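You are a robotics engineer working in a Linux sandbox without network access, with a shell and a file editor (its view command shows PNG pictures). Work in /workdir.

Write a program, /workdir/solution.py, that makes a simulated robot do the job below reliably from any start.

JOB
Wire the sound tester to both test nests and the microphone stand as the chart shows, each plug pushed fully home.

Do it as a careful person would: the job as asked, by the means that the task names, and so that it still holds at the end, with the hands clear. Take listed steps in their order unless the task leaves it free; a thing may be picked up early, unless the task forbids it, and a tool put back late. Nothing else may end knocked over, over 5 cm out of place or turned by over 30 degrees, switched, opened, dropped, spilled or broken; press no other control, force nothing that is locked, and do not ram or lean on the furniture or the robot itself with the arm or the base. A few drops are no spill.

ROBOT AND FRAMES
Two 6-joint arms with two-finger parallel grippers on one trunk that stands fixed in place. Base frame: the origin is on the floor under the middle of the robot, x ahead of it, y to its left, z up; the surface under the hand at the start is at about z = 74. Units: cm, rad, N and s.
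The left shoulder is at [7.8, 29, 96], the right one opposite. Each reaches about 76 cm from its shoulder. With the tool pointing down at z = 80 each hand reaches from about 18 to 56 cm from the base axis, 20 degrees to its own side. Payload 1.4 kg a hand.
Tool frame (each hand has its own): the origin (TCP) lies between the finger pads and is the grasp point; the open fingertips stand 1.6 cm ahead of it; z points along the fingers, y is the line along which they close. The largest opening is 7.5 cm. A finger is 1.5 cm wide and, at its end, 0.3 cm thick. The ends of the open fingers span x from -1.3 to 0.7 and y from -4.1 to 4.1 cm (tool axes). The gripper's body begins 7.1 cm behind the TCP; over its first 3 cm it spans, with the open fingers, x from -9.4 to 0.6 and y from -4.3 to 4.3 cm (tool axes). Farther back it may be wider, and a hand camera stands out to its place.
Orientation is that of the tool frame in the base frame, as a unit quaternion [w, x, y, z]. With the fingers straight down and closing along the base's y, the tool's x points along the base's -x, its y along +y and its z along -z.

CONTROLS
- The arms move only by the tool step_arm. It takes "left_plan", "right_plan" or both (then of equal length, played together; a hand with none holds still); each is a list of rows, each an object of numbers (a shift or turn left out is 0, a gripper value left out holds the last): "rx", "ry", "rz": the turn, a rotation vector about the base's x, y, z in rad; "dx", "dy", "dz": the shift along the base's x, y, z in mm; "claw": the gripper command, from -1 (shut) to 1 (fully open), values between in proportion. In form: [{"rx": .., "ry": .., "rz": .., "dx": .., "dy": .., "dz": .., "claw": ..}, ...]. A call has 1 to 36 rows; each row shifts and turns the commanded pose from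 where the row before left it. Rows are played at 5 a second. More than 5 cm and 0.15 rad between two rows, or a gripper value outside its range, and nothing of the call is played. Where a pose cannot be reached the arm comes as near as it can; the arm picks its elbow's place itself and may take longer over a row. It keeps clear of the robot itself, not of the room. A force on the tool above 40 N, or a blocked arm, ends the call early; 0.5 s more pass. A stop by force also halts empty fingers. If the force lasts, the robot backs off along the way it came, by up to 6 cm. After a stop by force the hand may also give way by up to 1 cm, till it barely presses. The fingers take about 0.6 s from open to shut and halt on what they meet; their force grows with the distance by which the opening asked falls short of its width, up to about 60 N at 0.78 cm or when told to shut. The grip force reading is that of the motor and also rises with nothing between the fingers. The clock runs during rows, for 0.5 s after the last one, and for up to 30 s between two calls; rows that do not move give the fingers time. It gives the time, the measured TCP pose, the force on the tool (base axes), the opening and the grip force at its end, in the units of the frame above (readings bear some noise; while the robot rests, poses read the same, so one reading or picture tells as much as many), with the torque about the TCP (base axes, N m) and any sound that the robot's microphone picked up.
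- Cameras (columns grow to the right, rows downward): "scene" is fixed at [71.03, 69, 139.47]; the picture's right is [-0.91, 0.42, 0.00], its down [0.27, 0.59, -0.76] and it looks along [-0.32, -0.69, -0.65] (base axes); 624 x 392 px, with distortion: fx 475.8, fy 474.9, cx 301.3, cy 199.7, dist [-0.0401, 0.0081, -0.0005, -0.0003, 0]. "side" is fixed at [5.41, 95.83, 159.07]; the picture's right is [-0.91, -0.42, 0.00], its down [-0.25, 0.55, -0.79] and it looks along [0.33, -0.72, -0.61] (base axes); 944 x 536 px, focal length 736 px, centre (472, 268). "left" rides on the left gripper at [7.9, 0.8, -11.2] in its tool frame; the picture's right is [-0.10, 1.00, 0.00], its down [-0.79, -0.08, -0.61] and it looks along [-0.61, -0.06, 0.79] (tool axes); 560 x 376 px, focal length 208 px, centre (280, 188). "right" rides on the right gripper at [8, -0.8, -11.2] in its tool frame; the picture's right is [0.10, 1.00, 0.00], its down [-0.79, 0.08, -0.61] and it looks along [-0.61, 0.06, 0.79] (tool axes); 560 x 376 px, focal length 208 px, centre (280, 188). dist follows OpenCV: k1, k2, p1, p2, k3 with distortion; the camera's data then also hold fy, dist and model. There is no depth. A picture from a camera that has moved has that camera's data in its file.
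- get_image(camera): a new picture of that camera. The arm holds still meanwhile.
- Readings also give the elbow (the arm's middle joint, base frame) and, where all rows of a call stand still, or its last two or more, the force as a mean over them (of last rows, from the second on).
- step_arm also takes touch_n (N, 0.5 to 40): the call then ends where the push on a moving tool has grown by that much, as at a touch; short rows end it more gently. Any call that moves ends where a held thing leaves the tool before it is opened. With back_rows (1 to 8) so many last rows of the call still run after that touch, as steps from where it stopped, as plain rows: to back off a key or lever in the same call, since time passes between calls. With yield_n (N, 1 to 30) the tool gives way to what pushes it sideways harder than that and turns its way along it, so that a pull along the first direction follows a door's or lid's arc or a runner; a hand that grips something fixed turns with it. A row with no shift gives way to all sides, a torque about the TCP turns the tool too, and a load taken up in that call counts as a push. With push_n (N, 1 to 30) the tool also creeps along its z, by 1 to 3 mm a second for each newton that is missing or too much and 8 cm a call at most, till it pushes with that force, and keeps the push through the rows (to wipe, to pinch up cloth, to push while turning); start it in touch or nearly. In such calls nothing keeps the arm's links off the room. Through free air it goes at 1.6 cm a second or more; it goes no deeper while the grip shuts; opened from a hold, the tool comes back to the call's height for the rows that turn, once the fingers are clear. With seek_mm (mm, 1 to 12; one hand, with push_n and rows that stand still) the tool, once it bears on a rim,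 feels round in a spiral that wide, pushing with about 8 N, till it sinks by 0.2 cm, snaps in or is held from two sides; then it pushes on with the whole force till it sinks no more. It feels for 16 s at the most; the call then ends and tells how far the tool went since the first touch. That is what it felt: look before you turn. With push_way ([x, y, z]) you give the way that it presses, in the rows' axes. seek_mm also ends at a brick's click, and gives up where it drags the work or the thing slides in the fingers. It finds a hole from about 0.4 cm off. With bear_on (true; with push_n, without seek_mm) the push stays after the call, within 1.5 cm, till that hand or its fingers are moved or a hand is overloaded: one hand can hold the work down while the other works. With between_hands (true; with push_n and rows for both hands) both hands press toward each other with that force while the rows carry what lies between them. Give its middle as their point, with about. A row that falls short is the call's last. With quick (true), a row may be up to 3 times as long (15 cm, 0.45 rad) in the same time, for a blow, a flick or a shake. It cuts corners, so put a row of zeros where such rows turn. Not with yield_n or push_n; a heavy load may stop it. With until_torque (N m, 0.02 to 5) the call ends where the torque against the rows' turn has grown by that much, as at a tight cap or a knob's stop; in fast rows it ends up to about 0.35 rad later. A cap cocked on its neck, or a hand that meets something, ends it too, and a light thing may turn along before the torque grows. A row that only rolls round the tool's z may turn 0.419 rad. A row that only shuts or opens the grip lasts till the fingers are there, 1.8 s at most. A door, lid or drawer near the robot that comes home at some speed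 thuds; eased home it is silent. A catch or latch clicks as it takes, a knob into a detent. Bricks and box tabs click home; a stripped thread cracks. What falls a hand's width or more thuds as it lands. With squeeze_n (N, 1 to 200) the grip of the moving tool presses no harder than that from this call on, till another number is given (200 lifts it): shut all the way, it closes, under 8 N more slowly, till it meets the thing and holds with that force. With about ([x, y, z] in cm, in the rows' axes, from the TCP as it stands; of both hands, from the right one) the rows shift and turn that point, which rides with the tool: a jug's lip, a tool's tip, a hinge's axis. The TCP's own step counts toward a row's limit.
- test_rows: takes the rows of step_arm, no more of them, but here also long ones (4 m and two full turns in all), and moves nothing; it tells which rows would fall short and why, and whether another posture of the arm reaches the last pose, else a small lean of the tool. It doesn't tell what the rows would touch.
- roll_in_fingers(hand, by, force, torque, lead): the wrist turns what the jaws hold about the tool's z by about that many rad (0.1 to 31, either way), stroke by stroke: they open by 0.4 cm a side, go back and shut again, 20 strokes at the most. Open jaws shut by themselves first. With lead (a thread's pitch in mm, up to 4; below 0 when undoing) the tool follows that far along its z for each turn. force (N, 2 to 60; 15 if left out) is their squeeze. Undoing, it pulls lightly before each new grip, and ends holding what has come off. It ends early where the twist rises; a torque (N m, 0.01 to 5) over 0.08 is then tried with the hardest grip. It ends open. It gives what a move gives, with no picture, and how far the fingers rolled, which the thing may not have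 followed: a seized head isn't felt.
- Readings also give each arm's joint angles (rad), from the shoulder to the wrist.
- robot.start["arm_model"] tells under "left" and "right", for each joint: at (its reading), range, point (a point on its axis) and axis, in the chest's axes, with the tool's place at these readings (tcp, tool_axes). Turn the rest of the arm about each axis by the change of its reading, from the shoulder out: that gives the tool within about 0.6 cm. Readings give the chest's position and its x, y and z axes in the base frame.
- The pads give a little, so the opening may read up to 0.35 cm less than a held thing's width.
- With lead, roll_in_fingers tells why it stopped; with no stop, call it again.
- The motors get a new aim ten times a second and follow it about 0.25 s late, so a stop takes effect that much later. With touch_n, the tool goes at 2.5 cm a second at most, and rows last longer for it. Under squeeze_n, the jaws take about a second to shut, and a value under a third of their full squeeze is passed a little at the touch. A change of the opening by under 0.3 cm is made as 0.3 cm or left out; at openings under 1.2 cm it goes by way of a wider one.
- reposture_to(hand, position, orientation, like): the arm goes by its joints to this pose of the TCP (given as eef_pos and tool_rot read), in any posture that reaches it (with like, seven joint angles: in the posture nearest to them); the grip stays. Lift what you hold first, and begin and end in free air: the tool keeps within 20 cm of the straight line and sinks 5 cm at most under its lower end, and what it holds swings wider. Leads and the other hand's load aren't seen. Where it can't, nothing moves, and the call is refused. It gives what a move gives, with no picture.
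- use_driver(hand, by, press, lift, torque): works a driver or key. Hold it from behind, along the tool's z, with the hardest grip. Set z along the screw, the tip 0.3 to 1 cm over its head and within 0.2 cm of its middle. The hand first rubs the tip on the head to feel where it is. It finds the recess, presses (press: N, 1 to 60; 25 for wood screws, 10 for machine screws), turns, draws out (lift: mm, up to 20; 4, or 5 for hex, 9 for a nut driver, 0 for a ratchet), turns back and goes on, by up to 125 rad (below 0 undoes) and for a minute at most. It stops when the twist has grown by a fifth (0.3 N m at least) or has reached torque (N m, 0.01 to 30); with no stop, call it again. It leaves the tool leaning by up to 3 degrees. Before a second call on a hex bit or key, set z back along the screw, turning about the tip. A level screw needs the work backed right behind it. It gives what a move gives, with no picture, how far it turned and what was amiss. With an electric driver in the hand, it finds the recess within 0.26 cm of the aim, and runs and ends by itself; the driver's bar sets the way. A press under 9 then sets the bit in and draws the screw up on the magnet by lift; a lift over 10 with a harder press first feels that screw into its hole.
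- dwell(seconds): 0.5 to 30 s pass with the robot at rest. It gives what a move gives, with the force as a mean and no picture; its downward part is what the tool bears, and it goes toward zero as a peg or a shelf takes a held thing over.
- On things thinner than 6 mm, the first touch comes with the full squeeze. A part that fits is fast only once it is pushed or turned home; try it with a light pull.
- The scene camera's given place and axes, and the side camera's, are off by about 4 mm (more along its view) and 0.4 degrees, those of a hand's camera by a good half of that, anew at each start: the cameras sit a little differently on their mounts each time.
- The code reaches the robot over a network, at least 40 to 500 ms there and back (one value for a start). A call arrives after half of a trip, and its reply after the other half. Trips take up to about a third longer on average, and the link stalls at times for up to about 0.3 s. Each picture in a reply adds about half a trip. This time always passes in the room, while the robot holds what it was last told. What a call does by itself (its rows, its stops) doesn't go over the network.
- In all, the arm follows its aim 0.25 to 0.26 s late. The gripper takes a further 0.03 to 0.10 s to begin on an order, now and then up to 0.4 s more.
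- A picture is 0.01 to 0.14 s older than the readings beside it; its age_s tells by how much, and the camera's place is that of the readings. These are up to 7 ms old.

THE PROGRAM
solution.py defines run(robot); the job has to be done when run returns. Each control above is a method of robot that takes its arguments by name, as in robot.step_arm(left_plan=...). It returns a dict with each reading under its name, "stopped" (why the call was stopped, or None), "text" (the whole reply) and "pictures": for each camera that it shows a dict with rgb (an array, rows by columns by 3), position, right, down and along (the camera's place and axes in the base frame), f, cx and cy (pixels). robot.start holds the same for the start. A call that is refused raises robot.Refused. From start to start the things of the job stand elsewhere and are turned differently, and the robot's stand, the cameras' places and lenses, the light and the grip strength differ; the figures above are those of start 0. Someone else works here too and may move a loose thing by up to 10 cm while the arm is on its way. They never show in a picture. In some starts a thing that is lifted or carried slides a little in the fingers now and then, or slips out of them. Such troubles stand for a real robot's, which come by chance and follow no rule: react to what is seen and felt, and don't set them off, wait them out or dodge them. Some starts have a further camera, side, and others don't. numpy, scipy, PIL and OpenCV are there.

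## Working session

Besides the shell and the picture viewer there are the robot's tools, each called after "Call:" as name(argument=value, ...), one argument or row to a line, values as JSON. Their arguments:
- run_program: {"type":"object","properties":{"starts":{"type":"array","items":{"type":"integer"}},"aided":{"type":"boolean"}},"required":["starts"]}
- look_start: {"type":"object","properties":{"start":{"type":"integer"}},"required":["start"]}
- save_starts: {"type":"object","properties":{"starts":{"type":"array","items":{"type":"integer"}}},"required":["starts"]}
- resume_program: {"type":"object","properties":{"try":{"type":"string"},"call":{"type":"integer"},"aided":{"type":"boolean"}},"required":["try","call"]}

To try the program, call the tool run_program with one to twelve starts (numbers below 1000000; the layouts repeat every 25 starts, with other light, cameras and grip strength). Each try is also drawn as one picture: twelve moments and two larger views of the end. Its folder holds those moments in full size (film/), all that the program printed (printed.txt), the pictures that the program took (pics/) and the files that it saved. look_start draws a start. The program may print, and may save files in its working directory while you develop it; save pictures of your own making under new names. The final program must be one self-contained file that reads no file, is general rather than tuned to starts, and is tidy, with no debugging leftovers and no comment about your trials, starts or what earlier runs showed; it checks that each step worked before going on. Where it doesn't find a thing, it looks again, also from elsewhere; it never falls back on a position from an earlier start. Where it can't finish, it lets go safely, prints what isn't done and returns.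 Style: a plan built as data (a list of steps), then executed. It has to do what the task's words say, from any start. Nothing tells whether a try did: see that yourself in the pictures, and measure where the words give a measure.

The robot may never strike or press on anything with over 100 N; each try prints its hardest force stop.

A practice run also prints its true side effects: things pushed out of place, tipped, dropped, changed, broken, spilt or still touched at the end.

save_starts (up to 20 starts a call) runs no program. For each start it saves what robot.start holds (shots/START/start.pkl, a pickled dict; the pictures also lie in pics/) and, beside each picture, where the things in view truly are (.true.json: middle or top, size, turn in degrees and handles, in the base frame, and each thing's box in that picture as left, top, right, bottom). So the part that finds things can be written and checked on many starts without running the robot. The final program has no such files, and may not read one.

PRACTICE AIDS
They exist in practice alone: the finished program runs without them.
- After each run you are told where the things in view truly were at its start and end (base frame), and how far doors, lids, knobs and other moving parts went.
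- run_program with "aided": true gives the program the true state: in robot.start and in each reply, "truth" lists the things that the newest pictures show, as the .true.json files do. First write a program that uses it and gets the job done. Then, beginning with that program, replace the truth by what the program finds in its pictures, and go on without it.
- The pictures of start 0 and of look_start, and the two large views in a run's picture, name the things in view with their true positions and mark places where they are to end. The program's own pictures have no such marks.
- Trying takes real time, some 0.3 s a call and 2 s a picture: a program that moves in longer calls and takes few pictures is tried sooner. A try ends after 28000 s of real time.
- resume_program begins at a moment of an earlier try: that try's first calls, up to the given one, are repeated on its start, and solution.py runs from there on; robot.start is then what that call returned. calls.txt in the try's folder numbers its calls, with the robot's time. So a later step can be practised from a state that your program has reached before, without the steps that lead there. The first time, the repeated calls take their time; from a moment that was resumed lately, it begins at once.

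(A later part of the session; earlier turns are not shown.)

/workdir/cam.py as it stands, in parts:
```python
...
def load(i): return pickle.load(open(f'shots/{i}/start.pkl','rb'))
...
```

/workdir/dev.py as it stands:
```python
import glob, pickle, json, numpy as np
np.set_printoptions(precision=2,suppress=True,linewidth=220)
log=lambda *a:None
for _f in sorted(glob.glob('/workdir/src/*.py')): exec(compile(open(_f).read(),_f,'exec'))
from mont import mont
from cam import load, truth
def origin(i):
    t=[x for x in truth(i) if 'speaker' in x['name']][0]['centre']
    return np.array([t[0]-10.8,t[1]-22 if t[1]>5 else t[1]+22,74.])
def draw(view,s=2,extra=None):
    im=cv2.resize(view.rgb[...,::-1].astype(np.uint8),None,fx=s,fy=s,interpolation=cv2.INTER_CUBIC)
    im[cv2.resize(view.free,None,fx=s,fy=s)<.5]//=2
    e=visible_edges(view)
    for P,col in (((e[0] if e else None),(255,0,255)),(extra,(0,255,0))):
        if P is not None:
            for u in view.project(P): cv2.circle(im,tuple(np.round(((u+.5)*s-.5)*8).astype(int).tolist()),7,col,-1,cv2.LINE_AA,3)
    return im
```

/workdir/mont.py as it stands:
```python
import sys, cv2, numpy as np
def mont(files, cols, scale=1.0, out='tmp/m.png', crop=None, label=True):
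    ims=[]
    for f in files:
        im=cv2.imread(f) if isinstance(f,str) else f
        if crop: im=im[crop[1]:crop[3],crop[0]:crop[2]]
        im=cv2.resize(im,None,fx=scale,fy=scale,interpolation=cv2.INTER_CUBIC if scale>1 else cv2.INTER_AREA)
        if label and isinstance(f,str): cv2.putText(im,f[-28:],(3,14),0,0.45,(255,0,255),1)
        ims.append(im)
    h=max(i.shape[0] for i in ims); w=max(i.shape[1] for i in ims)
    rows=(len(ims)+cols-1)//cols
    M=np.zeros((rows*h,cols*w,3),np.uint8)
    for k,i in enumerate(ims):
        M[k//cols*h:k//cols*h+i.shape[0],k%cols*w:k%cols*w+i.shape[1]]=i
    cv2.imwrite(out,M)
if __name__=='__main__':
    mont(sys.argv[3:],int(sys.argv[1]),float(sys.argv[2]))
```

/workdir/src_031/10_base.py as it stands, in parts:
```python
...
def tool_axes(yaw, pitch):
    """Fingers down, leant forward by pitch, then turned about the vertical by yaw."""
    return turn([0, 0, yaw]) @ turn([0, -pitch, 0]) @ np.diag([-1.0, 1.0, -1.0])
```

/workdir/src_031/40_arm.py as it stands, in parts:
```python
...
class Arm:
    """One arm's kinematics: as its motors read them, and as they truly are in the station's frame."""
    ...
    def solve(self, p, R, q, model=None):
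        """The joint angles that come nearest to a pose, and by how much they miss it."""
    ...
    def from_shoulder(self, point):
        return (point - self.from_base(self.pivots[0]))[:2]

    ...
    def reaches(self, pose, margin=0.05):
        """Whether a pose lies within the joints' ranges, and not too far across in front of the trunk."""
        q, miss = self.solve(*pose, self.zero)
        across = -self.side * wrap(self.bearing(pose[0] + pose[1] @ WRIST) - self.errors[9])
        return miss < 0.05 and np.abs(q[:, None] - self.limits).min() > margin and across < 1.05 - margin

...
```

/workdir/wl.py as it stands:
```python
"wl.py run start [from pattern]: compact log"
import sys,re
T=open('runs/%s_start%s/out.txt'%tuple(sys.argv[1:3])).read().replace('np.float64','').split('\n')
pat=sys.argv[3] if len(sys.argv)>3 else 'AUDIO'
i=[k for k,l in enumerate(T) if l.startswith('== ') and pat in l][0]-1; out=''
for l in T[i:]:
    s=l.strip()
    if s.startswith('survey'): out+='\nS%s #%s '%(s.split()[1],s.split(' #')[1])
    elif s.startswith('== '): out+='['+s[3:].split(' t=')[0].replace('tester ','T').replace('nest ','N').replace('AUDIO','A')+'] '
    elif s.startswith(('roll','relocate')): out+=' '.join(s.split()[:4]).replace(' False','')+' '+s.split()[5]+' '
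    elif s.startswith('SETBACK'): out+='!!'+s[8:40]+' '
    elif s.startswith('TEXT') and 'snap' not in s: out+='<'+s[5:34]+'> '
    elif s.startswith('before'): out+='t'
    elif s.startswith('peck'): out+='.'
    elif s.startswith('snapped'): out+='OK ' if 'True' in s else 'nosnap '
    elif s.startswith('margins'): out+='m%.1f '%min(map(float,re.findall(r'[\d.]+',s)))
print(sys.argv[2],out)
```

```bash
cd /workdir && for s in 501 505 506 509 512 514 515 517 519; do python3 wl.py 031 $s | cut -c1-200 | head -4; done
```

```text
501 
S1 #303 w (-25,-1,34)1.0 (-23,-6,34)1.0 | w (-20,9,-5)0.9 (-20,4,-6)0.8 [TA 2] roll right 0.0 w(-25.4,-1.5,34)0.96 <hoist [-24.  -18.    0.6]> 
S1 #325 w (-24,-18,26)1.0 (-16,8,-90)0.7 | w (-20,9,-6)0.9 (-20,4,-4)0.9 m1.4 [TA 2] roll left 0.0 w(-16.0,7.6,-90)0.67 t......OK 
S1 #440 w (-21,-13,65)1.0 | w (-20,9,-3)0.9 (-20,4,-6)1.0 [N2 A] roll right 0.0 w(-20.7,-13.1,65)0.99 t.OK 
505 
S1 #336 w (-14,2,-1)0.9 (-13,-4,8)0.8 | w (-24,7,-15)0.8 (-26,2,-13)0.9 [TA 2] roll left 0.0 w(-13.7,1.7,-1)0.98 <hoist [-24.   14.    0.6]> 
S1 #362 w (-24,14,-56)0.9 (-18,-2,40)0.9 | w (-7,-1,-92)0.9 (-14,-3,-40)0.9 m1.0 [TA 2] roll left 0.0 w(-23.9,13.7,-54)0.43 t......OK 
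S1 #464 w (-17,-2,39)0.9 | w (-7,-1,-92)0.9 (-14,-3,-39)0.8 [N2 A] roll right 0.0 w(-16.8,-2.5,37)0.90 <tethered True [-18.37 -30.85 > t.OK 
506 
S1 #336 w (-27,2,17)1.0 (-28,7,16)1.0 | w (-18,4,-19)0.7 (-16,9,-17)0.9 [TA 2] roll right 0.0 w(-26.8,2.3,17)0.97 <hoist [-24.  -14.    0.6]> 
S1 #362 w (-23,-14,76)1.0 (-16,9,-90)0.9 | w (-18,4,-1)0.8 (-14,9,0)0.8 m1.3 [TA 2] roll left 0.0 w(-15.9,8.3,-92)0.64 t.OK 
S1 #418 w (-22,-16,-11)0.9 | w (-18,4,-2)0.9 (-14,9,0)0.9 [N2 A] roll right 0.0 w(-21.7,-15.9,-12)0.96 t.OK 
509 
S1 #323 w (-29,2,16)1.0 (-27,-3,16)1.0 | w (-19,7,13)0.8 (-18,2,12)1.0 [TA 2] roll left 0.0 w(-28.7,2.4,16)0.97 !!the plug isn't where it was 
S1 #338 w (-29,2,16)1.0 (-27,-3,16)1.0 | w (-19,7,12)0.8 (-18,2,11)1.0 [TA 2] roll left -0.3 w(-27.2,-2.5,16)0.98 <hoist [-24.   20.    0.6]> 
S2 #364 w (-24,19,-91)1.0 (-18,-5,82)0.8 | w (-19,7,9)0.9 (-19,-1,19)0.8 m1.2 [TA 2] roll left 0.0 w(-23.8,18.8,-91)0.97 t..............!!the pin doesn't find the hole 
512 
S1 #332 w (-28,5,7)0.9 (-27,-0,7)0.9 | w (-19,4,-8)0.9 (-19,10,-8)0.9 [TA 2] roll left 0.0 w(-27.7,4.6,8)0.98 <hoist [-24.   -6.    0.6]> 
S1 #356 w (-24,-6,-61)1.0 (-19,-26,68)1.0 | w (-20,4,-70)0.9 (-19,10,-59)0.9 [N2 A] roll right 0.0 w(-19.1,-25.7,68)0.96 t.OK 
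S1 #402 w (-20,-7,9)0.9 | w (-20,4,-70)0.9 (-19,10,-60)0.9 [TA 2] roll left 0.0 w(-20.5,-7.2,6)0.97 t..............OK 
514 
S1 #353 w (-15,-1,28)0.8 (-14,-5,22)0.9 | w (-27,7,-28)0.9 (-25,11,-28)0.9 [TA 2] roll left 0.0 w(-15.6,-0.9,28)0.89 <hoist [-24.    0.    0.6]> 
S1 #376 w (-25,-0,-84)0.9 (-17,-19,121)0.9 | w (-27,7,-28)0.9 (-25,11,-29)0.9 [TA 2] roll left 0.0 w(-24.8,-0.1,-84)0.94 t.OK 
S1 #430 w (-15,-17,76)1.0 | w (-27,7,-28)0.9 (-25,11,-28)0.9 [N2 A] roll right 0.0 w(-15.4,-16.8,76)0.96 t............OK 
515 
S1 #313 w (-27,1,9)1.0 (-27,-4,11)1.0 | w (-29,10,-17)0.9 (-27,15,-19)0.8 [TA 2] roll right 0.0 w(-26.6,0.8,10)0.96 <hoist [-24.  -18.    0.6]> 
S1 #335 w (-23,-18,29)1.0 (-18,7,-93)0.8 | w (-29,11,-4)1.0 (-26,17,-50)0.8 m2.4 [TA 2] roll right 0.0 w(-23.5,-17.7,29)0.99 t.OK 
S2 #382 w (-18,10,-17)0.7 | w (-29,11,-5)0.9 (-26,16,-49)1.0 [N2 A] roll right 0.0 w(-17.7,10.2,-16)0.56 t..OK 
517 
S1 #357 w (-14,8,-20)0.9 (-16,3,-21)0.7 | w (-28,9,25)0.9 (-26,4,26)1.0 [TA 2] roll left 0.0 w(-14.5,8.1,-20)1.00 <hoist [-24.   18.    0.6]> 
S1 #383 w (-24,18,-46)0.8 (-18,0,59)0.9 | w (-28,9,25)1.0 (-26,4,26)1.0 m2.0 [TA 2] roll left 0.0 w(-23.8,18.0,-45)0.82 t.OK 
S1 #441 w (-17,-1,40)0.8 | w (-28,9,25)1.0 (-26,4,26)0.9 [N2 A] roll right 0.0 w(-17.5,-0.8,37)0.85 t.OK 
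519 
S1 #337 w (-22,-4,7)0.9 (-21,-9,6)0.9 | w (-16,2,-22)0.9 (-14,7,-29)0.9 [TA 2] roll left 0.0 w(-21.5,-9.5,7)0.96 <hoist [-24.   14.    0.6]> 
S1 #359 w (-24,14,-40)0.7 (-18,-9,109)1.0 | w (-16,2,-23)0.9 (-14,7,-29)0.9 [TA 2] roll left 0.0 w(-23.8,13.9,-42)0.89 t.OK 
S1 #414 w (-16,-9,95)1.0 | w (-16,2,-24)0.9 (-14,7,-29)0.7 [N2 A] relocate left 0.0 True w(-16.5,-8.8,95)0.96 
```

```bash
cd /workdir && awk '/#364/,/SETBACK the pin/' runs/031_start509/out.txt | cut -c1-190 | grep -v "^      F 0" | head -40; awk '/#402/,/snapped/' runs/031_start512/out.txt | cut -c1-190 | grep -v "^      F 0" | head -22;  awk '/#430/,/snapped/' runs/031_start514/out.txt | cut -c1-190 | grep -v "^      F 0" | head -20
```

```text
  survey 2 [np.float64(0.89), np.float64(0.84)] #364 w (-24,19,-91)1.0 (-18,-5,82)0.8 | w (-19,7,9)0.9 (-19,-1,19)0.8
  margins [99.   1.2 99. ]
== tester AUDIO 2 t=762 crowd [0.03 0.01]
   inspect [np.float64(0.81), np.float64(0.8)] [False, True] #368 w(-23.8,18.8,-91)0.97 err [ 0.1   0.05 -0.4 ] -26 tilt 72 est 90.0
   roll left 0.0 False #368 w(-23.8,18.8,-91)0.97 err [ 0.1   0.05 -0.4 ] -26 tilt 72 est 90.0
    above #371 w(-23.8,18.5,-93)1.01 err [-0.01 -0.34 -0.4 ] -28 tilt 72 est 90.0 crowd 0.01
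    contact [-0.22  0.05 -0.08] [0.4, 0.7, 5.8] rise 0.00 open 2.37
    shut 1.08
     before #378 q0.76 w beta 17.7 (0.3) mid [0.05 0.58] ([-0.11  1.05]) op 1.08 edge [-2.32  4.16] F [ 4.  3. -1.] gap 0.00
     pressed #385 q0.72 w beta 19.6 (27.8) mid [0.09 0.52] ([-0.11  0.89]) op 1.14 edge [-1.68  0.36] F [ 3.  4. -8.] gap 0.03
     after #393 q0.75 w beta 27.8 (27.8) mid [0.1  0.62] ([-0.11  0.89]) op 1.08
     peck -0.00 from [0.04 0.03 0.3 ]
      F 6 q0.70 seen [ 0.1  -0.21 -0.13] #404 sh -0.05 e14 op 1.08 rd [-0.18 -0.28 -0.16] F [-1.  0.  8.] rot [-0.1 -1.1 -0.4] | true-est [-0.57  0.08  0.13] tilt 8
      F10 q0.57 seen [-0.27 -0.34 -0.07] #406 sh -0.05 e14 op 1.08 rd [-0.27 -0.34 -0.32] F [-4.  0. 12.] rot [-0.1  0.6 -0.6] | true-est [-0.2   0.27  0.32] tilt 9
     peck -0.00 from [-0.16 -0.12  0.12]
      F 6 q0.68 seen [ 0.28 -0.16 -0.16] #417 sh -0.05 e16 op 1.08 rd [-0.05 -0.21 -0.18] F [-2. -1.  9.] rot [ 0.  -1.  -0.1] | true-est [-0.54  0.07  0.16] tilt 8
      F10 q0.49 seen [-0.2  -0.41 -0.08] #419 sh -0.05 e16 op 1.08 rd [-0.2  -0.41 -0.33] F [-5. -0. 12.] rot [ 0.   0.4 -0.4] | true-est [-0.12  0.33  0.33] tilt 8
     peck -0.00 from [ 0.02 -0.08  0.3 ]
      F 6 q0.70 seen [ 0.21  0.03 -0.18] #433 sh -0.02 e16 op 1.08 rd [-0.14 -0.06 -0.18] F [-1. -1.  8.] rot [ 0.2 -0.9  0. ] | true-est [-0.65  0.14  0.18] tilt 9
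      F10 q0.48 seen [-0.26 -0.26 -0.1 ] #435 sh -0.02 e16 op 1.08 rd [-0.26 -0.26 -0.35] F [-3.  0. 11.] rot [ 0.   0.8 -0.2] | true-est [-0.17  0.48  0.35] tilt 9
     peck -0.00 from [ 0.23 -0.05  0.52]
      F 6 q0.68 seen [ 0.22 -0.18 -0.15] #444 sh -0.05 e16 op 1.08 rd [-0.19 -0.38 -0.19] F [ 0. -1.  9.] rot [-0.  -1.2 -0.4] | true-est [-0.66  0.2   0.15] tilt 9
      F10 q0.50 seen [-0.36 -0.37 -0.12] #446 sh -0.05 e16 op 1.08 rd [-0.36 -0.37 -0.37] F [-2. -1. 10.] rot [-0.1  0.8 -0.7] | true-est [-0.17  0.38  0.37] tilt 9
     peck -0.00 from [ 0.03 -0.03  0.27]
      F 6 q0.67 seen [ 0.18 -0.11 -0.21] #459 sh -0.05 e14 op 1.08 rd [-0.2  -0.09 -0.21] F [-0. -0.  8.] rot [ 0.  -1.1 -0.3] | true-est [-0.49  0.11  0.21] tilt 9
      F10 q0.54 seen [-0.29 -0.33 -0.11] #461 sh -0.05 e14 op 1.08 rd [-0.29 -0.33 -0.36] F [-3. -0. 11.] rot [-0.   0.9 -0.5] | true-est [-0.11  0.33  0.36] tilt 9
     peck -0.00 from [-0.06 -0.2   0.16]
      F 6 q0.70 seen [-0.02  0.01  0.04] #470 sh -0.05 e14 op 1.08 rd [-0.12 -0.25 -0.17] F [-4.  0.  8.] rot [ 0.1 -0.1  0. ] | true-est [-0.34 -0.01 -0.04] tilt 9
     peck 0.20 from [ 0.31 -0.02  0.43]
      F 6 q0.65 seen [ 0.43  0.04 -0.23] #477 sh -0.05 e15 op 1.08 rd [ 0.12 -0.   -0.27] F [-1.  0.  8.] rot [ 0.  -0.9 -0.2] | true-est [-0.53 -0.02  0.23] tilt 10
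      F10 q0.38 seen [-0.03 -0.28 -0.17] #479 sh -0.05 e15 op 1.08 rd [-0.03 -0.28 -0.42] F [-5. -0. 11.] rot [-0.1  0.7 -0.6] | true-est [-0.14  0.3   0.42] tilt 10
     peck 0.20 from [ 0.2  -0.07  0.36]
      F 6 q0.72 seen [ 0.58 -0.2  -0.18] #486 sh -0.05 e15 op 1.08 rd [ 0.08 -0.08 -0.18] F [-2.  1.  8.] rot [ 0.1 -0.8 -0.1] | true-est [-0.69  0.23  0.18] tilt 10
      F10 q0.52 seen [-0.04 -0.28 -0.13] #488 sh -0.05 e15 op 1.08 rd [-0.04 -0.28 -0.38] F [-4. -0. 10.] rot [ 0.3  0.5 -0.4] | true-est [-0.2   0.26  0.38] tilt 10
     peck 0.20 from [ 0.18 -0.04  0.23]
      F 6 q0.70 seen [ 0.5  -0.14 -0.18] #495 sh -0.05 e15 op 1.08 rd [ 0.12 -0.1  -0.21] F [-4.  0. 10.] rot [-0.  -0.8 -0.2] | true-est [-0.68  0.11  0.18] tilt 10
      F10 q0.51 seen [-0.03 -0.25 -0.11] #497 sh -0.05 e15 op 1.08 rd [-0.03 -0.25 -0.36] F [-3. -0. 11.] rot [ 0.1  0.4 -0.4] | true-est [-0.2   0.23  0.36] tilt 10
     peck 0.20 from [ 0.21 -0.01  0.33]
      F 6 q0.71 seen [ 0.4  -0.12 -0.2 ] #506 sh -0.05 e15 op 1.08 rd [ 0.01 -0.01 -0.18] F [-2.  0.  8.] rot [ 0.1 -0.6 -0.2] | true-est [-0.65  0.17  0.2 ] tilt 10
      F10 q0.56 seen [-0.11 -0.26 -0.08] #508 sh -0.05 e15 op 1.08 rd [-0.11 -0.26 -0.33] F [-3. -0. 12.] rot [ 0.1  0.9 -0.5] | true-est [-0.21  0.31  0.33] tilt 10
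  survey 1 [np.float64(0.89)] #402 w (-20,-7,9)0.9 | w (-20,4,-70)0.9 (-19,10,-60)0.9
== tester AUDIO 2 t=773 crowd [0.22]
   inspect [np.float64(0.84), np.float64(0.82)] [True, True] #407 w(-20.5,-7.2,6)0.97 err [-0.04 -0.02 -0.01] -20 tilt 81 est 82.7
   roll left 0.0 False #407 w(-20.5,-7.2,6)0.97 err [-0.04 -0.02 -0.01] -20 tilt 81 est 82.7
    above #409 w(-20.4,-7.1,6)0.95 err [ 0.04  0.01 -0.01] -20 tilt 81 est 82.7 crowd 0.07
    contact [-0.05  0.07 -0.23] [0.6, -0.6, 6.9] rise 0.22 open 2.37
    shut 1.07
     before #419 q0.75 w beta 8.7 (7.6) mid [-0.    0.75] ([-0.22  0.74]) op 1.07 edge [-1.86  3.93] F [ 4.  2. -1.] gap -0.00
     pressed #427 q0.68 w beta 22.9 (30.2) mid [0.06 0.64] ([-0.22  0.71]) op 1.15 edge [-2.62 -0.54] F [ 5.  2. -5.] gap 0.13
     after #434 q0.74 w beta 30.2 (30.2) mid [0.05 0.69] ([-0.22  0.71]) op 1.07
     peck -0.00 from [-0.07 -0.06  0.31]
      F 6 q0.70 seen [ 0.11  0.15 -0.  ] #441 sh 0.18 e19 op 1.07 rd [-0.04 -0.02 -0.18] F [-2.  0.  9.] rot [-0.3 -0.5 -0.4] | true-est [-0.21 -0.1   0.  ] tilt 7
     peck -0.08 from [0.12 0.03 0.54]
      F 6 q0.68 seen [-0.04  0.16  0.03] #448 sh 0.15 e19 op 1.07 rd [-0.22  0.07 -0.23] F [-1.  0.  9.] rot [-0.3 -0.5 -0.3] | true-est [-0.18 -0.04 -0.03] tilt 7
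     peck -0.08 from [0.12 0.02 0.5 ]
      F 6 q0.69 seen [-0.03  0.17  0.03] #455 sh 0.15 e18 op 1.07 rd [-0.2   0.06 -0.21] F [1. 1. 8.] rot [-0.3 -0.7 -0.3] | true-est [-0.18 -0.04 -0.03] tilt 7
     peck -0.13 from [-0.38  0.11  0.14]
      F 6 q0.71 seen [-0.27  0.18  0.01] #466 sh 0.15 e19 op 1.07 rd [-0.37  0.11 -0.19] F [-6.  1. 10.] rot [-0.4 -0.1 -0.4] | true-est [-0.17 -0.11 -0.01] tilt 8
     peck 0.10 from [ 0.02 -0.13  0.17]
      F 6 q0.70 seen [0.2  0.22 0.02] #473 sh 0.15 e19 op 1.07 rd [ 0.07  0.12 -0.12] F [0. 0. 7.] rot [-0.3 -0.7  0. ] | true-est [-0.22 -0.04 -0.02] tilt 7
     peck -0.08 from [-0.07 -0.15  0.6 ]
      F 6 q0.67 seen [-0.13 -0.06  0.02] #484 sh 0.15 e18 op 1.07 rd [-0.31 -0.1  -0.21] F [-2.  0.  9.] rot [-0.6 -0.5 -0.3] | true-est [-0.23 -0.07 -0.02] tilt 8
  survey 1 [np.float64(0.91)] #430 w (-15,-17,76)1.0 | w (-27,7,-28)0.9 (-25,11,-28)0.9
== nest 2 AUDIO t=774 crowd [0.]
   inspect [np.float64(0.81), np.float64(0.76)] [True, False] #434 w(-15.4,-16.8,76)0.96 err [ 0.14  0.06 -0.3 ] -22 tilt 75 est 90.0
   roll right 0.0 False #434 w(-15.4,-16.8,76)0.96 err [ 0.14  0.06 -0.3 ] -22 tilt 75 est 90.0
    above #436 w(-15.4,-16.6,80)0.99 err [ 0.04  0.27 -0.3 ] -18 tilt 75 est 90.0 crowd 0.00
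    contact [ 0.09  0.19 -0.19] [0.0, -0.3, 4.5] rise 0.00 open 2.38
    shut 1.06
     before #447 q0.71 w beta 17.1 (-0.2) mid [0.26 0.57] ([0.19 1.  ]) op 1.06 edge [-1.67  4.15] F [ 5. -2. -2.] gap 0.00
     pressed #455 q0.64 w beta 17.7 (27.8) mid [0.32 0.53] ([0.19 0.85]) op 1.14 edge [-1.8   0.26] F [ 5. -2. -8.] gap 0.05
     after #462 q0.71 w beta 27.8 (27.8) mid [0.26 0.54] ([0.19 0.85]) op 1.06
     peck -0.00 from [0.02 0.01 0.31]
      F 6 q0.70 seen [-0.05  0.01 -0.05] #476 sh -0.02 e15 op 1.06 rd [-0.2   0.12 -0.33] F [-1. -1.  9.] rot [ 0.1 -0.4 -0.3] | true-est [-0.25  0.    0.05] tilt 10
     peck 0.17 from [ 0.02 -0.07  0.21]
      F 6 q0.68 seen [ 0.2   0.01 -0.04] #483 sh -0.05 e17 op 1.06 rd [ 0.07 -0.01 -0.26] F [-5. -0. 10.] rot [ 0.  -0.2 -0.4] | true-est [-0.32 -0.07  0.04] tilt 10
     peck -0.25 from [-0.24  0.04  0.49]
      F 6 q0.70 seen [-0.31  0.   -0.02] #490 sh -0.07 e16 op 1.06 rd [-0.48 -0.   -0.32] F [-4. -0.  9.] rot [ 0.   0.  -0.3] | true-est [-0.32  0.    0.02] tilt 11
     peck -0.00 from [-0.06 -0.04  0.28]
      F 6 q0.68 seen [ 0.01 -0.05 -0.03] #499 sh -0.07 e17 op 1.06 rd [-0.15 -0.25 -0.26] F [-2.  0.  9.] rot [-0.2  0.  -0.4] | true-est [-0.27 -0.09  0.03] tilt 11
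     peck 0.40 from [0.37 0.05 0.15]
      F 6 q0.67 seen [ 0.38 -0.13 -0.02] #513 sh -0.07 e15 op 1.06 rd [ 0.2   0.02 -0.29] F [-4.  0.  8.] rot [ 0.1  0.  -0.6] | true-est [-0.32  0.    0.02] tilt 11
```

```bash
cd /workdir && cat src/35_plugs.py
```

```text
# ---------------------------------------------------------------- plugs

PLUG_RADIUS = {"red": 0.6, "white": 0.6, "yellow": 0.7}
PIN_LENGTH = {"red": 1.0, "white": 1.4, "yellow": 3.0}
PIN_RADIUS = {"red": 0.27, "white": 0.18, "yellow": 0.32}  #D
BODY_LENGTH, RELIEF_LENGTH, CABLE_LENGTH = 3.0, 1.0, 34.0


@dataclass
class Plug:
    colour: str
    nose: np.ndarray  # middle of the body's front face
    way: np.ndarray  # in which the pin points
    score: float = 0.0

    def at(self, along):
        return self.nose + np.multiply.outer(along, self.way)

    @property
    def middle(self):
        return self.at(-BODY_LENGTH / 2)

    @property
    def body(self):
        return self.at(np.linspace(0, -BODY_LENGTH, 7))

    @property
    def tip(self):
        return self.at(PIN_LENGTH[self.colour])

    @property
    def aside(self):
        return unit(np.cross(UP, self.way))

    @property
    def dip(self):
        """The angle by which the pin points down."""
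        return -np.arcsin(self.way[2])

    def moved(self, p, R):
        return Plug(self.colour, p + R @ self.nose, R @ self.way, self.score)


def paint_map(view, colour):
    """For each pixel, how like the bench or a lead of this colour it is, from 0 to 1."""
    if colour not in view.maps:
        rgb = cv2.GaussianBlur(view.rgb, (0, 0), 0.6)
        red, blue = np.moveaxis(tint(rgb)[..., :2], -1, 0)
        if colour == "bench":
            like = np.minimum((-red - 0.015) / 0.03, (0.13 - blue) / 0.03)
        elif colour == "red":
            like = np.minimum((red + 0.02) / 0.26, (blue + 0.36) / 0.1)
        elif colour == "yellow":
            bleached = np.interp(rgb[..., 1], (205, 250), (1, 3))
            like = np.minimum((-blue * bleached - 0.06) / 0.16, (0.24 - red) / 0.08)
        else:
            size = int(np.clip(4.0 * view.K[0, 0] / view.p[2], 21, 61)) | 1
            level = np.log(np.minimum(rgb[..., 0], 1.15 * rgb[..., 2]) + 20)
            ground = cv2.morphologyEx(level, cv2.MORPH_OPEN, np.ones((size, size)))
            top = cv2.dilate(level, np.ones((size // 4, size // 4)))
            like = np.minimum((level - ground) / np.maximum(top - ground, 0.45) * 1.6 - 0.35,
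                              (0.17 - np.hypot(red, blue)) / 0.07)
        view.maps[colour] = np.float32(np.clip(like, 0, 1))
    return view.maps[colour]


def lead_map(view, colour):
    """Evidence for a lead of this colour, from -0.5 to 0.5; none where the gripper or another lead is in the way."""
    if ("lead", colour) not in view.maps:
        others = np.max([paint_map(view, other) for other in ("red", "yellow") if other != colour], 0)
        hidden = np.maximum(1 - view.free, cv2.dilate(others, np.ones((2, 2))) * (1 - paint_map(view, colour)))
        view.maps["lead", colour] = paint_map(view, colour) * (1 - hidden) + 0.5 * hidden - 0.5
    return view.maps["lead", colour]


def plug_likeness(view, colour, noses, ways):
    """How well a plug at each of these poses matches the picture: about 1 for a plug in clear view."""
    radius, pin = PLUG_RADIUS[colour], PIN_LENGTH[colour]
    sideways = unit(np.cross(ways, noses - view.p))

    def share(alongs, offsets):
        s, t = (m.ravel()[:, None, None] for m in np.meshgrid(alongs, offsets))
        return 0.5 + sample(lead_map(view, colour), view.project(noses + s * ways + t * sideways)).mean(0)

    body = np.linspace(-2.75, -0.25, 6)
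    filled = np.minimum(np.minimum(share(body, [0.25 - radius]), share(body, [radius - 0.25])), share(body, [0]))
    ends = share([-2.75, -0.25], [0.25 - radius, radius - 0.25])
    flanks = share(body, [-radius - 0.25, radius + 0.25])
    shoulders = share([0.45, -3.7], [-0.6, 0.6])
    behind = share([-3.5, -3.8], [-0.2, 0, 0.2]) + share([-4.4, -4.8], [0])
    ahead = share([0.5, 0.8], [-0.22, 0, 0.22]) + share([pin + 0.4, pin + 0.8], [0])
    return filled * (0.3 + 0.5 * ends - 0.35 * flanks - 0.35 * shoulders + 0.125 * (behind - ahead))


def plug_outline(plug, eye):
    """Points on a plug's outline as seen from eye, their tangents, and the directions out of the plug."""
    radius, ray = PLUG_RADIUS[plug.colour], unit(plug.middle - eye)
    side = unit(np.cross(plug.way, ray))
    back = np.cross(plug.way, side) * np.sign(plug.way @ ray)
    outline = []
    for sign in (-1, 1):
        outline += [(plug.at(s) + sign * radius * side, plug.way, sign * side) for s in np.linspace(-2.7, -0.3, 9)]
        for along, out in ((0, 1), (-BODY_LENGTH, -1)):
            for share in (0.62, 0.72, 0.82):
                rim = sign * share * side + out * np.sqrt(1 - share ** 2) * back
                outline.append((plug.at(along) + radius * rim, np.cross(plug.way, rim), out * plug.way))
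    return (np.array(m) for m in zip(*outline))


def fit_plug(views, plug, reaches):
    """Move the plug till its outline lies on the pictures' edges. With one view, its height and dip stay."""
    colour = cv2.cvtColor(np.float32([[PAINT[plug.colour], PAINT["bench"]]]) / 255, cv2.COLOR_RGB2Lab)[0]
    doubt = np.array([0.3, 0.3, 0.3, 0.15, 0.25] if len(views) > 1 else [0.3, 0.3, 0.001, 0.15, 0.001])

    def change(x):
        R = turn(x[3] * UP) @ turn(x[4] * plug.aside)
        return plug.middle + x[:3] - R @ plug.middle, R

    def edges(view, reach):
        p, R = change(x)
        points, tangents, outward = plug_outline(plug, (view.p - p) @ R)
        pixels, normals = across(view, p + points @ R.T, tangents @ R.T)
        normals *= np.sign(((view.project(p + (points + 0.1 * outward) @ R.T) - pixels) * normals).sum(1))[:, None]
        contrast = np.tile(unit(colour[1] - colour[0]), (len(points), 1))
        offset, weights = find_edges(view, pixels, normals, reach, contrast, 0.5)
        return points, pixels + offset[:, None] * normals, normals, weights

    def place(x):
        p, R = change(x)
        return np.concatenate([view.project(p + points @ R.T) for view, points in zip(views, outlines)])

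    x = np.zeros(5)
    for reach in reaches:
        outlines, *found = zip(*(edges(view, reach) for view in views))
        pixels, normals, weights = map(np.concatenate, found)
        x, _, error = fit_edges(place, x, np.zeros(5), np.diag(doubt ** -2.0), pixels, normals, weights,
                                0.35 * reach + 0.3)
    return plug.moved(*change(x)), np.mean((np.abs(error) < 1.2) & (weights > 0))


def sighting(view, plug):
    """The plug in a new view, at its known height and dip; None if it is no longer about where it was."""
    def at_height(seen):
        return view.p + (seen.middle - view.p) * (plug.middle - view.p)[2] / (seen.middle - view.p)[2]

    def gap(seen):
        return np.linalg.norm(at_height(seen) - plug.middle)

    seen = min(find_plugs(view, [plug.colour]), key=gap, default=None)
    if seen is None or gap(seen) > 2.0 or seen.way @ plug.way < 0.6:
        return None
    way = turn(plug.dip * seen.aside) @ seen.way
    return fit_plug([view], Plug(plug.colour, at_height(seen) + way * BODY_LENGTH / 2, way, seen.score), (3, 2, 2))[0]


def in_depth(views, sightings):
    """A plug's pose in space from its sightings in two views."""
    rays = unit(np.array([plug.middle - view.p for view, plug in zip(views, sightings)]))
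    lengths = np.linalg.lstsq(rays.T * [1, -1], views[1].p - views[0].p, rcond=None)[0]
    middle, way = views[0].p + lengths[0] * rays[0], unit(sightings[0].way + sightings[1].way)
    return fit_plug(views, replace(sightings[0], nose=middle + way * BODY_LENGTH / 2, way=way), (4, 3, 2, 2))[0]


def line_gap(a, b):
    """Least distance between two sets of points."""
    return np.linalg.norm(a[:, None] - b[None], axis=2).min()


def find_plugs(view, colours=tuple(PLUG_RADIUS)):
    """The plugs that lie on the bench."""
    return [plug for colour in colours for plug in plugs_of_colour(view, colour)]


def plugs_of_colour(view, colour):
    radius = PLUG_RADIUS[colour]
    thickness = cv2.distanceTransform(np.uint8(paint_map(view, colour) * view.free > 0.5), cv2.DIST_L2, 5)
    rows, columns = np.nonzero((thickness > 1.5) & (thickness >= cv2.dilate(thickness, np.ones((3, 3)))))
    if len(rows) == 0:
        return []
    rays = view.rays(np.c_[columns, rows])
    distance = cast(view.p - UP * radius, rays)[0]
    seeds, width = view.p + rays * distance[:, None], thickness[rows, columns] * distance / view.K[0, 0]
    ring = seeds[:, None] + 1.8 * np.array([heading(angle) for angle in np.arange(16) * np.pi / 8])
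    keep = ((width > 0.33) & (width < 2.0) & (rays[:, 2] < -0.3) & (np.abs(seeds[:, :2] - [-12, 0]) < [28, 60]).all(1)
            & (np.abs(seeds[:, 2] - radius) < 0.2) & (ground_height(seeds) == 0)
            & (sample(paint_map(view, "bench") + 0.5 * (1 - view.free), view.project(ring)).mean(1) > 0.3))
    seeds = seeds[keep][np.unique(np.round(seeds[keep] / 0.4), axis=0, return_index=True)[1]]
    ways = np.repeat([heading(angle) for angle in np.arange(36) * np.pi / 18], 7, axis=0)
    leads = ways * np.tile(np.linspace(0.6, 2.4, 7), 36)[:, None]
    guesses = []
    for seed in seeds:
        scores = plug_likeness(view, colour, seed + leads, ways)
        guesses.append(Plug(colour, seed + leads[scores.argmax()], ways[scores.argmax()], scores.max()))
    plugs = []
    for guess in sorted(guesses, key=lambda plug: -plug.score):
        if guess.score > 0.35 and all(line_gap(guess.body, plug.body) > 0.8 for plug in plugs):
            plug, edges = fit_plug([view], guess, (3, 2, 2))
            plug.score = plug_likeness(view, colour, plug.nose[None], plug.way[None])[0] * min(edges + 0.1, 1)
            if plug.score > 0.35 and all(line_gap(plug.body, other.body) > 0.8 for other in plugs):
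                plugs.append(plug)
    return plugs


def rear_corners(view, mount, held, shifts):
    """For each shift of a held plug along its axis, how clearly its body ends there, dark between the fingers."""
    def light(along, side):
        points = held.at(shifts - BODY_LENGTH + along) + [0, side * (PLUG_RADIUS[held.colour] - 0.15), 0]
        return np.log(sample(view.lab, view.project(points, *mount))[:, 0] + 10)

    return np.mean([light(-reach, side) - light(reach, side) for side in (-1, 1) for reach in (0.06, 0.12, 0.2)], 0)
```

```bash
cd /workdir && grep -h "inspect" runs/031_*/out.txt runs/026_*/out.txt | wc -l; grep "inspect" runs/031_*/out.txt runs/026_*/out.txt runs/025_*/out.txt runs/024_*/out.txt runs/023_*/out.txt| grep False | sed 's/np.float64//g; s/runs.//; s/.out.txt.//' | cut -c1-170; cat v.py
```

```text
301
031_start501   inspect [(0.83), (0.83)] [True, False] #308 w(-25.4,-1.5,34)0.96 err [ 0.11  0.14 -0.  ] 0 tilt 90 est 90.0
031_start501   inspect [(0.78), (0.85)] [True, False] #330 w(-16.0,7.6,-90)0.67 err [ 0.1   0.37 -0.2 ] 4 tilt 82 est 90.0
031_start501   inspect [(0.81), (0.82)] [True, False] #444 w(-20.7,-13.1,65)0.99 err [ 0.05  0.03 -0.  ] 0 tilt 90 est 90.0
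031_start505   inspect [(0.71), (0.81)] [True, False] #736 w(-22.1,4.7,35)0.93 err [ 0.05 -0.1  -0.2 ] 19 tilt 82 est 90.0
031_start509   inspect [(0.76), (0.78)] [True, False] #342 w(-27.2,-2.5,16)0.98 err [ 0.02  0.13 -0.  ] 0 tilt 90 est 90.0
031_start509   inspect [(0.81), (0.8)] [False, True] #368 w(-23.8,18.8,-91)0.97 err [ 0.1   0.05 -0.4 ] -26 tilt 72 est 90.0
031_start509   inspect [(0.8), (0.78)] [True, False] #580 w(-18.7,20.8,-106)0.98 err [ 0.18  0.17 -0.4 ] -23 tilt 72 est 90.0
031_start512   inspect [(0.76), (0.79)] [False, True] #360 w(-19.1,-25.7,68)0.96 err [ 0.02 -0.02  0.  ] 0 tilt 90 est 90.0
031_start512   inspect [(0.8), (0.76)] [True, False] #575 w(-19.8,4.3,-70)0.93 err [ 0.04 -0.03 -0.  ] 0 tilt 90 est 90.0
031_start513   inspect [(0.76), (0.79)] [False, True] #778 w(-21.3,-2.9,60)0.95 err [ 0.07 -0.06 -0.1 ] 4 tilt 84 est 90.0
031_start513   inspect [(0.7), (0.71)] [True, False] #973 w(-19.7,10.0,-78)0.90 err [0.09 0.01 0.  ] -1 tilt 90 est 90.0
031_start514   inspect [(0.77), (0.87)] [False, False] #381 w(-24.8,-0.1,-84)0.94 err [-0.04  0.07  0.  ] 0 tilt 90 est 90.0
031_start514   inspect [(0.81), (0.76)] [True, False] #434 w(-15.4,-16.8,76)0.96 err [ 0.14  0.06 -0.3 ] -22 tilt 75 est 90.0
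031_start519   inspect [(0.74), (0.74)] [True, False] #136 r(-27.7,-20.8,21)1.02 err [-0.05  0.07  0.  ] 0 tilt 90 est 90.0
031_start519   inspect [(0.8), (0.84)] [False, True] #419 w(-16.5,-8.8,95)0.96 err [-0.01  0.06 -0.  ] -1 tilt 90 est 90.0
031_start519   inspect [(0.87), (0.81)] [False, True] #495 w(-11.4,-12.1,54)0.91 err [ 0.04 -0.1  -0.  ] 1 tilt 90 est 90.0
031_start520   inspect [(0.84), (0.79)] [True, False] #394 w(-23.3,10.7,-65)0.89 err [ 0.08  0.05 -0.  ] -1 tilt 90 est 90.0
031_start520   inspect [(0.84), (0.8)] [True, False] #599 w(-11.5,4.7,-84)0.95 err [ 0.07 -0.2  -0.  ] 0 tilt 90 est 90.0
031_start520   inspect [(0.8), (0.84)] [False, False] #906 w(-7.9,7.7,-65)0.74 err [ 0.1   0.15 -0.1 ] 2 tilt 84 est 90.0
031_start520   inspect [(0.79), (0.82)] [False, False] #926 w(-7.9,6.8,-71)0.68 err [ 0.07 -0.02 -0.  ] 0 tilt 90 est 90.0
031_start520   inspect [(0.78), (0.83)] [False, False] #947 w(-7.9,6.5,-68)0.68 err [ 0.02  0.02 -0.  ] 0 tilt 90 est 90.0
031_start520   inspect [(0.8), (0.76)] [True, False] #1172 w(-19.6,7.3,-71)0.99 err [ 0.16 -0.15 -0.4 ] 46 tilt 72 est 90.0
031_start538   inspect [(0.72), (0.73)] [True, False] #388 w(-20.5,10.3,-78)0.94 err [0.14 0.07 0.  ] 0 tilt 90 est 90.0
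031_start538   inspect [(0.78), (0.74)] [False, False] #513 w(-23.8,5.8,-82)0.93 err [ 0.11  0.11 -0.  ] 0 tilt 90 est 90.0
031_start538   inspect [(0.79), (0.66)] [True, False] #648 w(-10.7,-2.7,96)0.86 err [0.02 0.04 0.  ] 1 tilt 90 est 90.0
031_start538   inspect [(0.7), (0.72)] [False, True] #671 w(-16.8,-2.3,67)0.91 err [0.09 0.03 0.  ] 0 tilt 90 est 90.0
031_start538   inspect [(0.65), (0.71)] [False, True] #716 w(-16.5,16.8,-78)0.92 err [0.17 0.11 0.  ] 0 tilt 90 est 90.0
026_start300   inspect [(0.81), (0.78)] [True, False] #98 y(-19.0,-37.9,-52)1.01 err [ 0.   -0.05 -0.  ] 0 tilt 90 est 90.0
026_start300   inspect [(0.84), (0.83)] [False, True] #198 y(-11.6,-12.4,-59)0.79 err [ 0.19 -0.27 -0.4 ] -21 tilt 84 est 90.0
026_start301   inspect [(0.76), (0.79)] [True, False] #314 w(-25.4,-1.4,33)0.93 err [ 0.05  0.18 -0.  ] 0 tilt 90 est 90.0
026_start305   inspect [(0.81), (0.81)] [False, False] #530 w(-9.0,4.7,-71)0.86 err [ 0.27 -0.18 -0.3 ] -9 tilt 74 est 90.0
026_start309   inspect [(0.77), (0.75)] [True, False] #328 w(-27.2,-2.6,17)0.96 err [0.07 0.13 0.  ] 0 tilt 90 est 90.0
026_start311   inspect [(0.83), (0.78)] [True, False] #360 w(-23.4,0.4,-36)0.96 err [ 0.07  0.1  -0.  ] 0 tilt 90 est 90.0
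026_start319   inspect [(0.73), (0.78)] [True, False] #142 r(-27.7,-20.7,21)0.99 err [-0.08  0.13  0.  ] 0 tilt 90 est 90.0
026_start320   inspect [(0.78), (0.75)] [True, False] #682 w(-11.4,4.5,-82)0.93 err [ 0.07 -0.13  0.  ] 0 tilt 90 est 90.0
026_start320   inspect [(0.67), (0.76)] [False, True] #770 w(-13.0,12.2,58)0.89 err [0.03 0.06 0.  ] 0 tilt 90 est 90.0
025_start214   inspect [(0.8), (0.8)] [False, True] #92 r(-20.4,4.7,104)0.75 err [-0.    0.12 -0.1 ] 61 tilt 87 est 90.0
025_start214   inspect [(0.88), (0.8)] [False, False] #164 r(-9.2,-16.9,-71)0.63 err [ 0.27 -0.5  -0.5 ] 19 tilt 67 est 90.0
023_start206   inspect [(0.74), (0.7)] [False, True] #448 w(-17.1,3.7,-64)0.93 err [ 0.06 -0.09 -0.  ] 0 tilt 90 est 90.0
023_start206   inspect [(0.76), (0.71)] [False, True] #503 w(-7.7,0.7,-52)0.90 err [ 0.1  -0.09 -0.1 ] -58 tilt 87 est 90.0
023_start213   inspect [(0.76), (0.73)] [True, False] #207 r(-20.3,-28.7,62)1.00 err [0.07 0.1  0.  ] 0 tilt 90 est 90.0
023_start214   inspect [(0.73), (0.81)] [True, False] #743 r(-18.0,9.3,29)0.73 err [0.2  0.22 0.  ] -2 tilt 90 est 90.0
023_start214   inspect [(0.77), (0.78)] [False, True] #824 r(-22.6,2.4,52)0.89 err [0.06 0.15 0.  ] 0 tilt 90 est 90.0
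023_start214   inspect [(0.76), (0.78)] [False, True] #850 r(-22.7,2.4,53)0.88 err [0.05 0.15 0.  ] 0 tilt 90 est 90.0
023_start214   inspect [(0.77), (0.78)] [False, True] #876 r(-22.7,2.3,53)0.90 err [0.03 0.12 0.  ] 0 tilt 90 est 90.0
023_start214   inspect [(0.74), (0.81)] [False, True] #902 r(-22.7,2.3,52)0.90 err [0.03 0.11 0.  ] 0 tilt 90 est 90.0
023_start214   inspect [(0.76), (0.77)] [False, True] #928 r(-22.7,2.3,52)0.90 err [0.04 0.09 0.  ] 0 tilt 90 est 90.0
023_start214   inspect [(0.74), (0.79)] [False, True] #954 r(-22.7,2.3,53)0.90 err [0.04 0.11 0.  ] 0 tilt 90 est 90.0
023_start214   inspect [(0.72), (0.77)] [False, True] #980 r(-22.7,2.3,52)0.88 err [0.05 0.13 0.  ] 0 tilt 90 est 90.0
023_start214   inspect [(0.76), (0.79)] [False, True] #1006 r(-22.7,2.3,52)0.89 err [0.05 0.14 0.  ] 0 tilt 90 est 90.0
023_start214   inspect [(0.78), (0.79)] [False, True] #1032 r(-22.7,2.3,52)0.89 err [0.04 0.11 0.  ] 0 tilt 90 est 90.0
023_start214   inspect [(0.78), (0.78)] [False, True] #1058 r(-22.7,2.3,53)0.89 err [-0.    0.07  0.  ] 0 tilt 90 est 90.0
023_start214   inspect [(0.82), (0.77)] [False, False] #1084 r(-19.6,5.8,-135)0.91 err [ 1.13  1.4  -0.  ] -8 tilt 90 est 90.0
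023_start214   inspect [(0.75), (0.82)] [False, True] #1171 r(-17.4,7.8,-135)0.61 err [ 1.4  1.  -0. ] 14 tilt 90 est 90.0
023_start214   inspect [(0.76), (0.8)] [False, True] #1275 r(-21.5,2.0,71)0.83 err [0.06 0.21 0.  ] 0 tilt 90 est 90.0
023_start214   inspect [(0.69), (0.78)] [False, True] #1306 r(-21.9,-3.7,68)0.89 err [0.07 0.14 0.  ] 0 tilt 90 est 90.0
023_start214   inspect [(0.73), (0.73)] [True, False] #1351 r(-22.6,-9.4,85)0.91 err [0.07 0.16 0.  ] 0 tilt 90 est 90.0
023_start214   inspect [(0.7), (0.72)] [False, True] #1380 r(-22.8,-1.9,70)0.88 err [0.07 0.1  0.  ] 0 tilt 90 est 90.0
023_start214   inspect [(0.7), (0.75)] [False, False] #1424 r(-20.9,-9.9,76)0.83 err [0.06 0.03 0.  ] 0 tilt 90 est 90.0
023_start214   inspect [(0.76), (0.73)] [False, False] #1465 r(-21.3,-2.0,58)0.87 err [ 0.06  0.21 -0.  ] 0 tilt 90 est 90.0
"view pictures: v.py cols scale [cx0,y0,x1,y1] run:start:n[,n..] ...   (picture at or before call n; suffix + for the first after)"
import sys,glob,os
from mont import *
def pics(d):
    F=sorted((int(os.path.basename(f).split('_')[0]),f) for f in glob.glob(d+'/pics/*.png')); F=[f for k,f in F if k]
    N=[int(l.split()[0]) for l in open(d+'/calls.txt') if 'get_image' in l]
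    return list(zip(N,F))
if __name__=='__main__':
  fs=[]; a=sys.argv[3:]; crop=None
  if a[0].startswith('c'): crop=tuple(map(int,a[0][1:].split(','))); a=a[1:]
  for x in a:
    run,st,ns=x.split(':'); P=pics(sorted(glob.glob('runs/*%s_start%s'%(run,st)))[-1])
    for n in ns.split(','):
        k,f=[p for p in P if p[0]>int(n[:-1])][0] if n[-1]=='+' else [p for p in P if p[0]<=int(n)][-1]
        im=cv2.imread(f)
        if crop: im=im[crop[1]:crop[3],crop[0]:crop[2]].copy()
        cv2.putText(im,'%s:%d %s'%(st,k,f.split('_')[-1][0]),(3,13),0,.45,(255,0,255),1); fs.append(im)
  mont(fs,int(sys.argv[1]),float(sys.argv[2]))
```

```bash
cd /workdir && cat > a64.py <<'E'
from dev import *
import sys
K=pickle.load(open('runs/031_start538/keep.pkl','rb'))
k=[k for k in K if k['arm']=='left' and k['n']<=437][-1]
st=pickle.load(open('shots/13/start.pkl','rb'))
arm=Arm('left',st); arm.errors=k['errors']; print(arm.limits, arm.errors)
for y in (19,10,0,-8):
  for x in (-34,-32,-30,-28,-26,-24,-20,-16,-13):
    print(x,y,round(np.linalg.norm(arm.from_shoulder(np.array([x,y,12.])))),[(p,bool(arm.reaches((np.array([x,y,12.]),tool_axes(0,p))))) for p in (-.3,-.1,.1,.3)],arm.solve(np.array([x,y,12.]),tool_axes(0,-.1),arm.zero))
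E
python3 a64.py; grep -n "TEXT 43[6-9]" runs/031_start538/out.txt
```

```text
[[-2.58  3.02]
 [-1.54  2.06]
 [ 0.03  3.05]
 [-1.54  1.54]
 [ 0.03  3.11]
 [-2.06  2.06]] [ -0.    -0.     0.01  -0.09  -0.02   0.02 -49.59 -10.92 -73.55   0.  ]
-34 19 10 [(-0.3, True), (-0.1, True), (0.1, True), (0.3, True)] (array([ 0.01, -0.29,  2.6 ,  1.01,  1.59, -0.01]), np.float64(1.7640316596409415e-05))
-32 19 12 [(-0.3, True), (-0.1, True), (0.1, True), (0.3, True)] (array([ 0.01, -0.2 ,  2.54,  0.99,  1.59, -0.01]), np.float64(0.0006232137276402202))
-30 19 14 [(-0.3, True), (-0.1, True), (0.1, True), (0.3, True)] (array([ 0.01, -0.11,  2.47,  0.97,  1.59, -0.01]), np.float64(0.00012282640293965861))
-28 19 16 [(-0.3, True), (-0.1, True), (0.1, True), (0.3, True)] (array([ 0.01, -0.03,  2.4 ,  0.96,  1.59, -0.01]), np.float64(2.9587722769931612e-05))
-26 19 18 [(-0.3, True), (-0.1, True), (0.1, True), (0.3, True)] (array([ 0.01,  0.04,  2.32,  0.96,  1.59, -0.01]), np.float64(8.220016041694705e-06))
-24 19 20 [(-0.3, True), (-0.1, True), (0.1, True), (0.3, True)] (array([ 0.01,  0.11,  2.24,  0.97,  1.59, -0.01]), np.float64(0.0011292505641619423))
-20 19 24 [(-0.3, True), (-0.1, True), (0.1, True), (0.3, True)] (array([ 0.01,  0.25,  2.07,  1.  ,  1.59, -0.01]), np.float64(0.0001509608269101784))
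-16 19 28 [(-0.3, True), (-0.1, True), (0.1, True), (0.3, True)] (array([ 0.01,  0.39,  1.88,  1.05,  1.59, -0.01]), np.float64(1.4650167121717358e-05))
-13 19 31 [(-0.3, True), (-0.1, True), (0.1, True), (0.3, True)] (array([ 0.01,  0.49,  1.73,  1.1 ,  1.59, -0.01]), np.float64(0.00027882370127860895))
-34 10 13 [(-0.3, True), (-0.1, True), (0.1, True), (0.3, True)] (array([ 0.53, -0.18,  2.52,  0.97,  1.54,  0.51]), np.float64(1.7033726576840185e-05))
-32 10 15 [(-0.3, True), (-0.1, True), (0.1, True), (0.3, True)] (array([ 0.48, -0.11,  2.46,  0.96,  1.54,  0.46]), np.float64(0.0024581019364420076))
-30 10 16 [(-0.3, True), (-0.1, True), (0.1, True), (0.3, True)] (array([ 0.44, -0.04,  2.4 ,  0.95,  1.55,  0.41]), np.float64(0.0011190721026781115))
-28 10 18 [(-0.3, True), (-0.1, True), (0.1, True), (0.3, True)] (array([0.4 , 0.03, 2.33, 0.96, 1.55, 0.38]), np.float64(0.0004936207471882728))
-26 10 20 [(-0.3, True), (-0.1, True), (0.1, True), (0.3, True)] (array([0.37, 0.1 , 2.25, 0.96, 1.55, 0.35]), np.float64(0.00020550505600875336))
-24 10 22 [(-0.3, True), (-0.1, True), (0.1, True), (0.3, True)] (array([0.35, 0.17, 2.18, 0.97, 1.55, 0.32]), np.float64(8.071472854990695e-05))
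-20 10 25 [(-0.3, True), (-0.1, True), (0.1, True), (0.3, True)] (array([0.3 , 0.3 , 2.01, 1.01, 1.56, 0.28]), np.float64(0.002905105386402492))
-16 10 29 [(-0.3, True), (-0.1, True), (0.1, True), (0.3, True)] (array([0.27, 0.43, 1.83, 1.07, 1.56, 0.25]), np.float64(0.00022717873744516957))
-13 10 32 [(-0.3, True), (-0.1, True), (0.1, True), (0.3, True)] (array([0.25, 0.53, 1.67, 1.12, 1.56, 0.22]), np.float64(0.0018266612344811262))
-34 0 21 [(-0.3, True), (-0.1, True), (0.1, True), (0.3, False)] (array([0.89, 0.07, 2.29, 0.93, 1.51, 0.86]), np.float64(9.805244365409355e-06))
-32 0 22 [(-0.3, True), (-0.1, True), (0.1, True), (0.3, False)] (array([0.83, 0.12, 2.24, 0.94, 1.51, 0.8 ]), np.float64(0.0010837132148547224))
-30 0 24 [(-0.3, True), (-0.1, True), (0.1, True), (0.3, True)] (array([0.78, 0.17, 2.18, 0.95, 1.52, 0.75]), np.float64(0.00035913502525690107))
-28 0 25 [(-0.3, True), (-0.1, True), (0.1, True), (0.3, True)] (array([0.73, 0.22, 2.11, 0.97, 1.52, 0.7 ]), np.float64(0.00011360328988095425))
-26 0 26 [(-0.3, True), (-0.1, True), (0.1, True), (0.3, True)] (array([0.68, 0.27, 2.04, 0.98, 1.53, 0.66]), np.float64(3.4757418200750816e-05))
-24 0 27 [(-0.3, True), (-0.1, True), (0.1, True), (0.3, True)] (array([0.65, 0.33, 1.97, 1.01, 1.53, 0.62]), np.float64(0.002628079384728329))
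-20 0 30 [(-0.3, True), (-0.1, True), (0.1, True), (0.3, True)] (array([0.58, 0.44, 1.81, 1.06, 1.53, 0.55]), np.float64(0.00014828841493237104))
-16 0 34 [(-0.3, True), (-0.1, True), (0.1, True), (0.3, True)] (array([0.52, 0.56, 1.62, 1.13, 1.54, 0.5 ]), np.float64(1.5018926655416563e-05))
-13 0 36 [(-0.3, True), (-0.1, True), (0.1, True), (0.3, True)] (array([0.49, 0.66, 1.46, 1.19, 1.54, 0.46]), np.float64(0.00025803910117074236))
-34 -8 29 [(-0.3, True), (-0.1, False), (0.1, False), (0.3, False)] (array([1.05, 0.3 , 2.01, 0.97, 1.5 , 1.03]), np.float64(0.0009234231732512285))
-32 -8 30 [(-0.3, True), (-0.1, True), (0.1, False), (0.3, False)] (array([1.  , 0.33, 1.96, 0.98, 1.5 , 0.97]), np.float64(0.0002827539252050014))
-30 -8 30 [(-0.3, True), (-0.1, True), (0.1, False), (0.3, False)] (array([0.95, 0.37, 1.91, 1.  , 1.51, 0.92]), np.float64(7.839403759422653e-05))
-28 -8 31 [(-0.3, True), (-0.1, True), (0.1, True), (0.3, False)] (array([0.9 , 0.41, 1.85, 1.03, 1.51, 0.88]), np.float64(2.011282697641459e-05))
-26 -8 32 [(-0.3, True), (-0.1, True), (0.1, True), (0.3, False)] (array([0.86, 0.46, 1.78, 1.05, 1.51, 0.83]), np.float64(0.0010463712868173747))
-24 -8 33 [(-0.3, True), (-0.1, True), (0.1, True), (0.3, True)] (array([0.82, 0.51, 1.71, 1.08, 1.52, 0.79]), np.float64(0.00015753851778507914))
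-20 -8 36 [(-0.3, True), (-0.1, True), (0.1, True), (0.3, True)] (array([0.75, 0.61, 1.54, 1.15, 1.52, 0.72]), np.float64(0.00010325945232456093))
-16 -8 39 [(-0.3, True), (-0.1, True), (0.1, True), (0.3, True)] (array([0.68, 0.73, 1.34, 1.23, 1.53, 0.66]), np.float64(0.00011073614390053529))
-13 -8 41 [(-0.3, False), (-0.1, True), (0.1, True), (0.3, True)] (array([0.64, 0.83, 1.16, 1.31, 1.53, 0.62]), np.float64(0.00012832722109584413))
```

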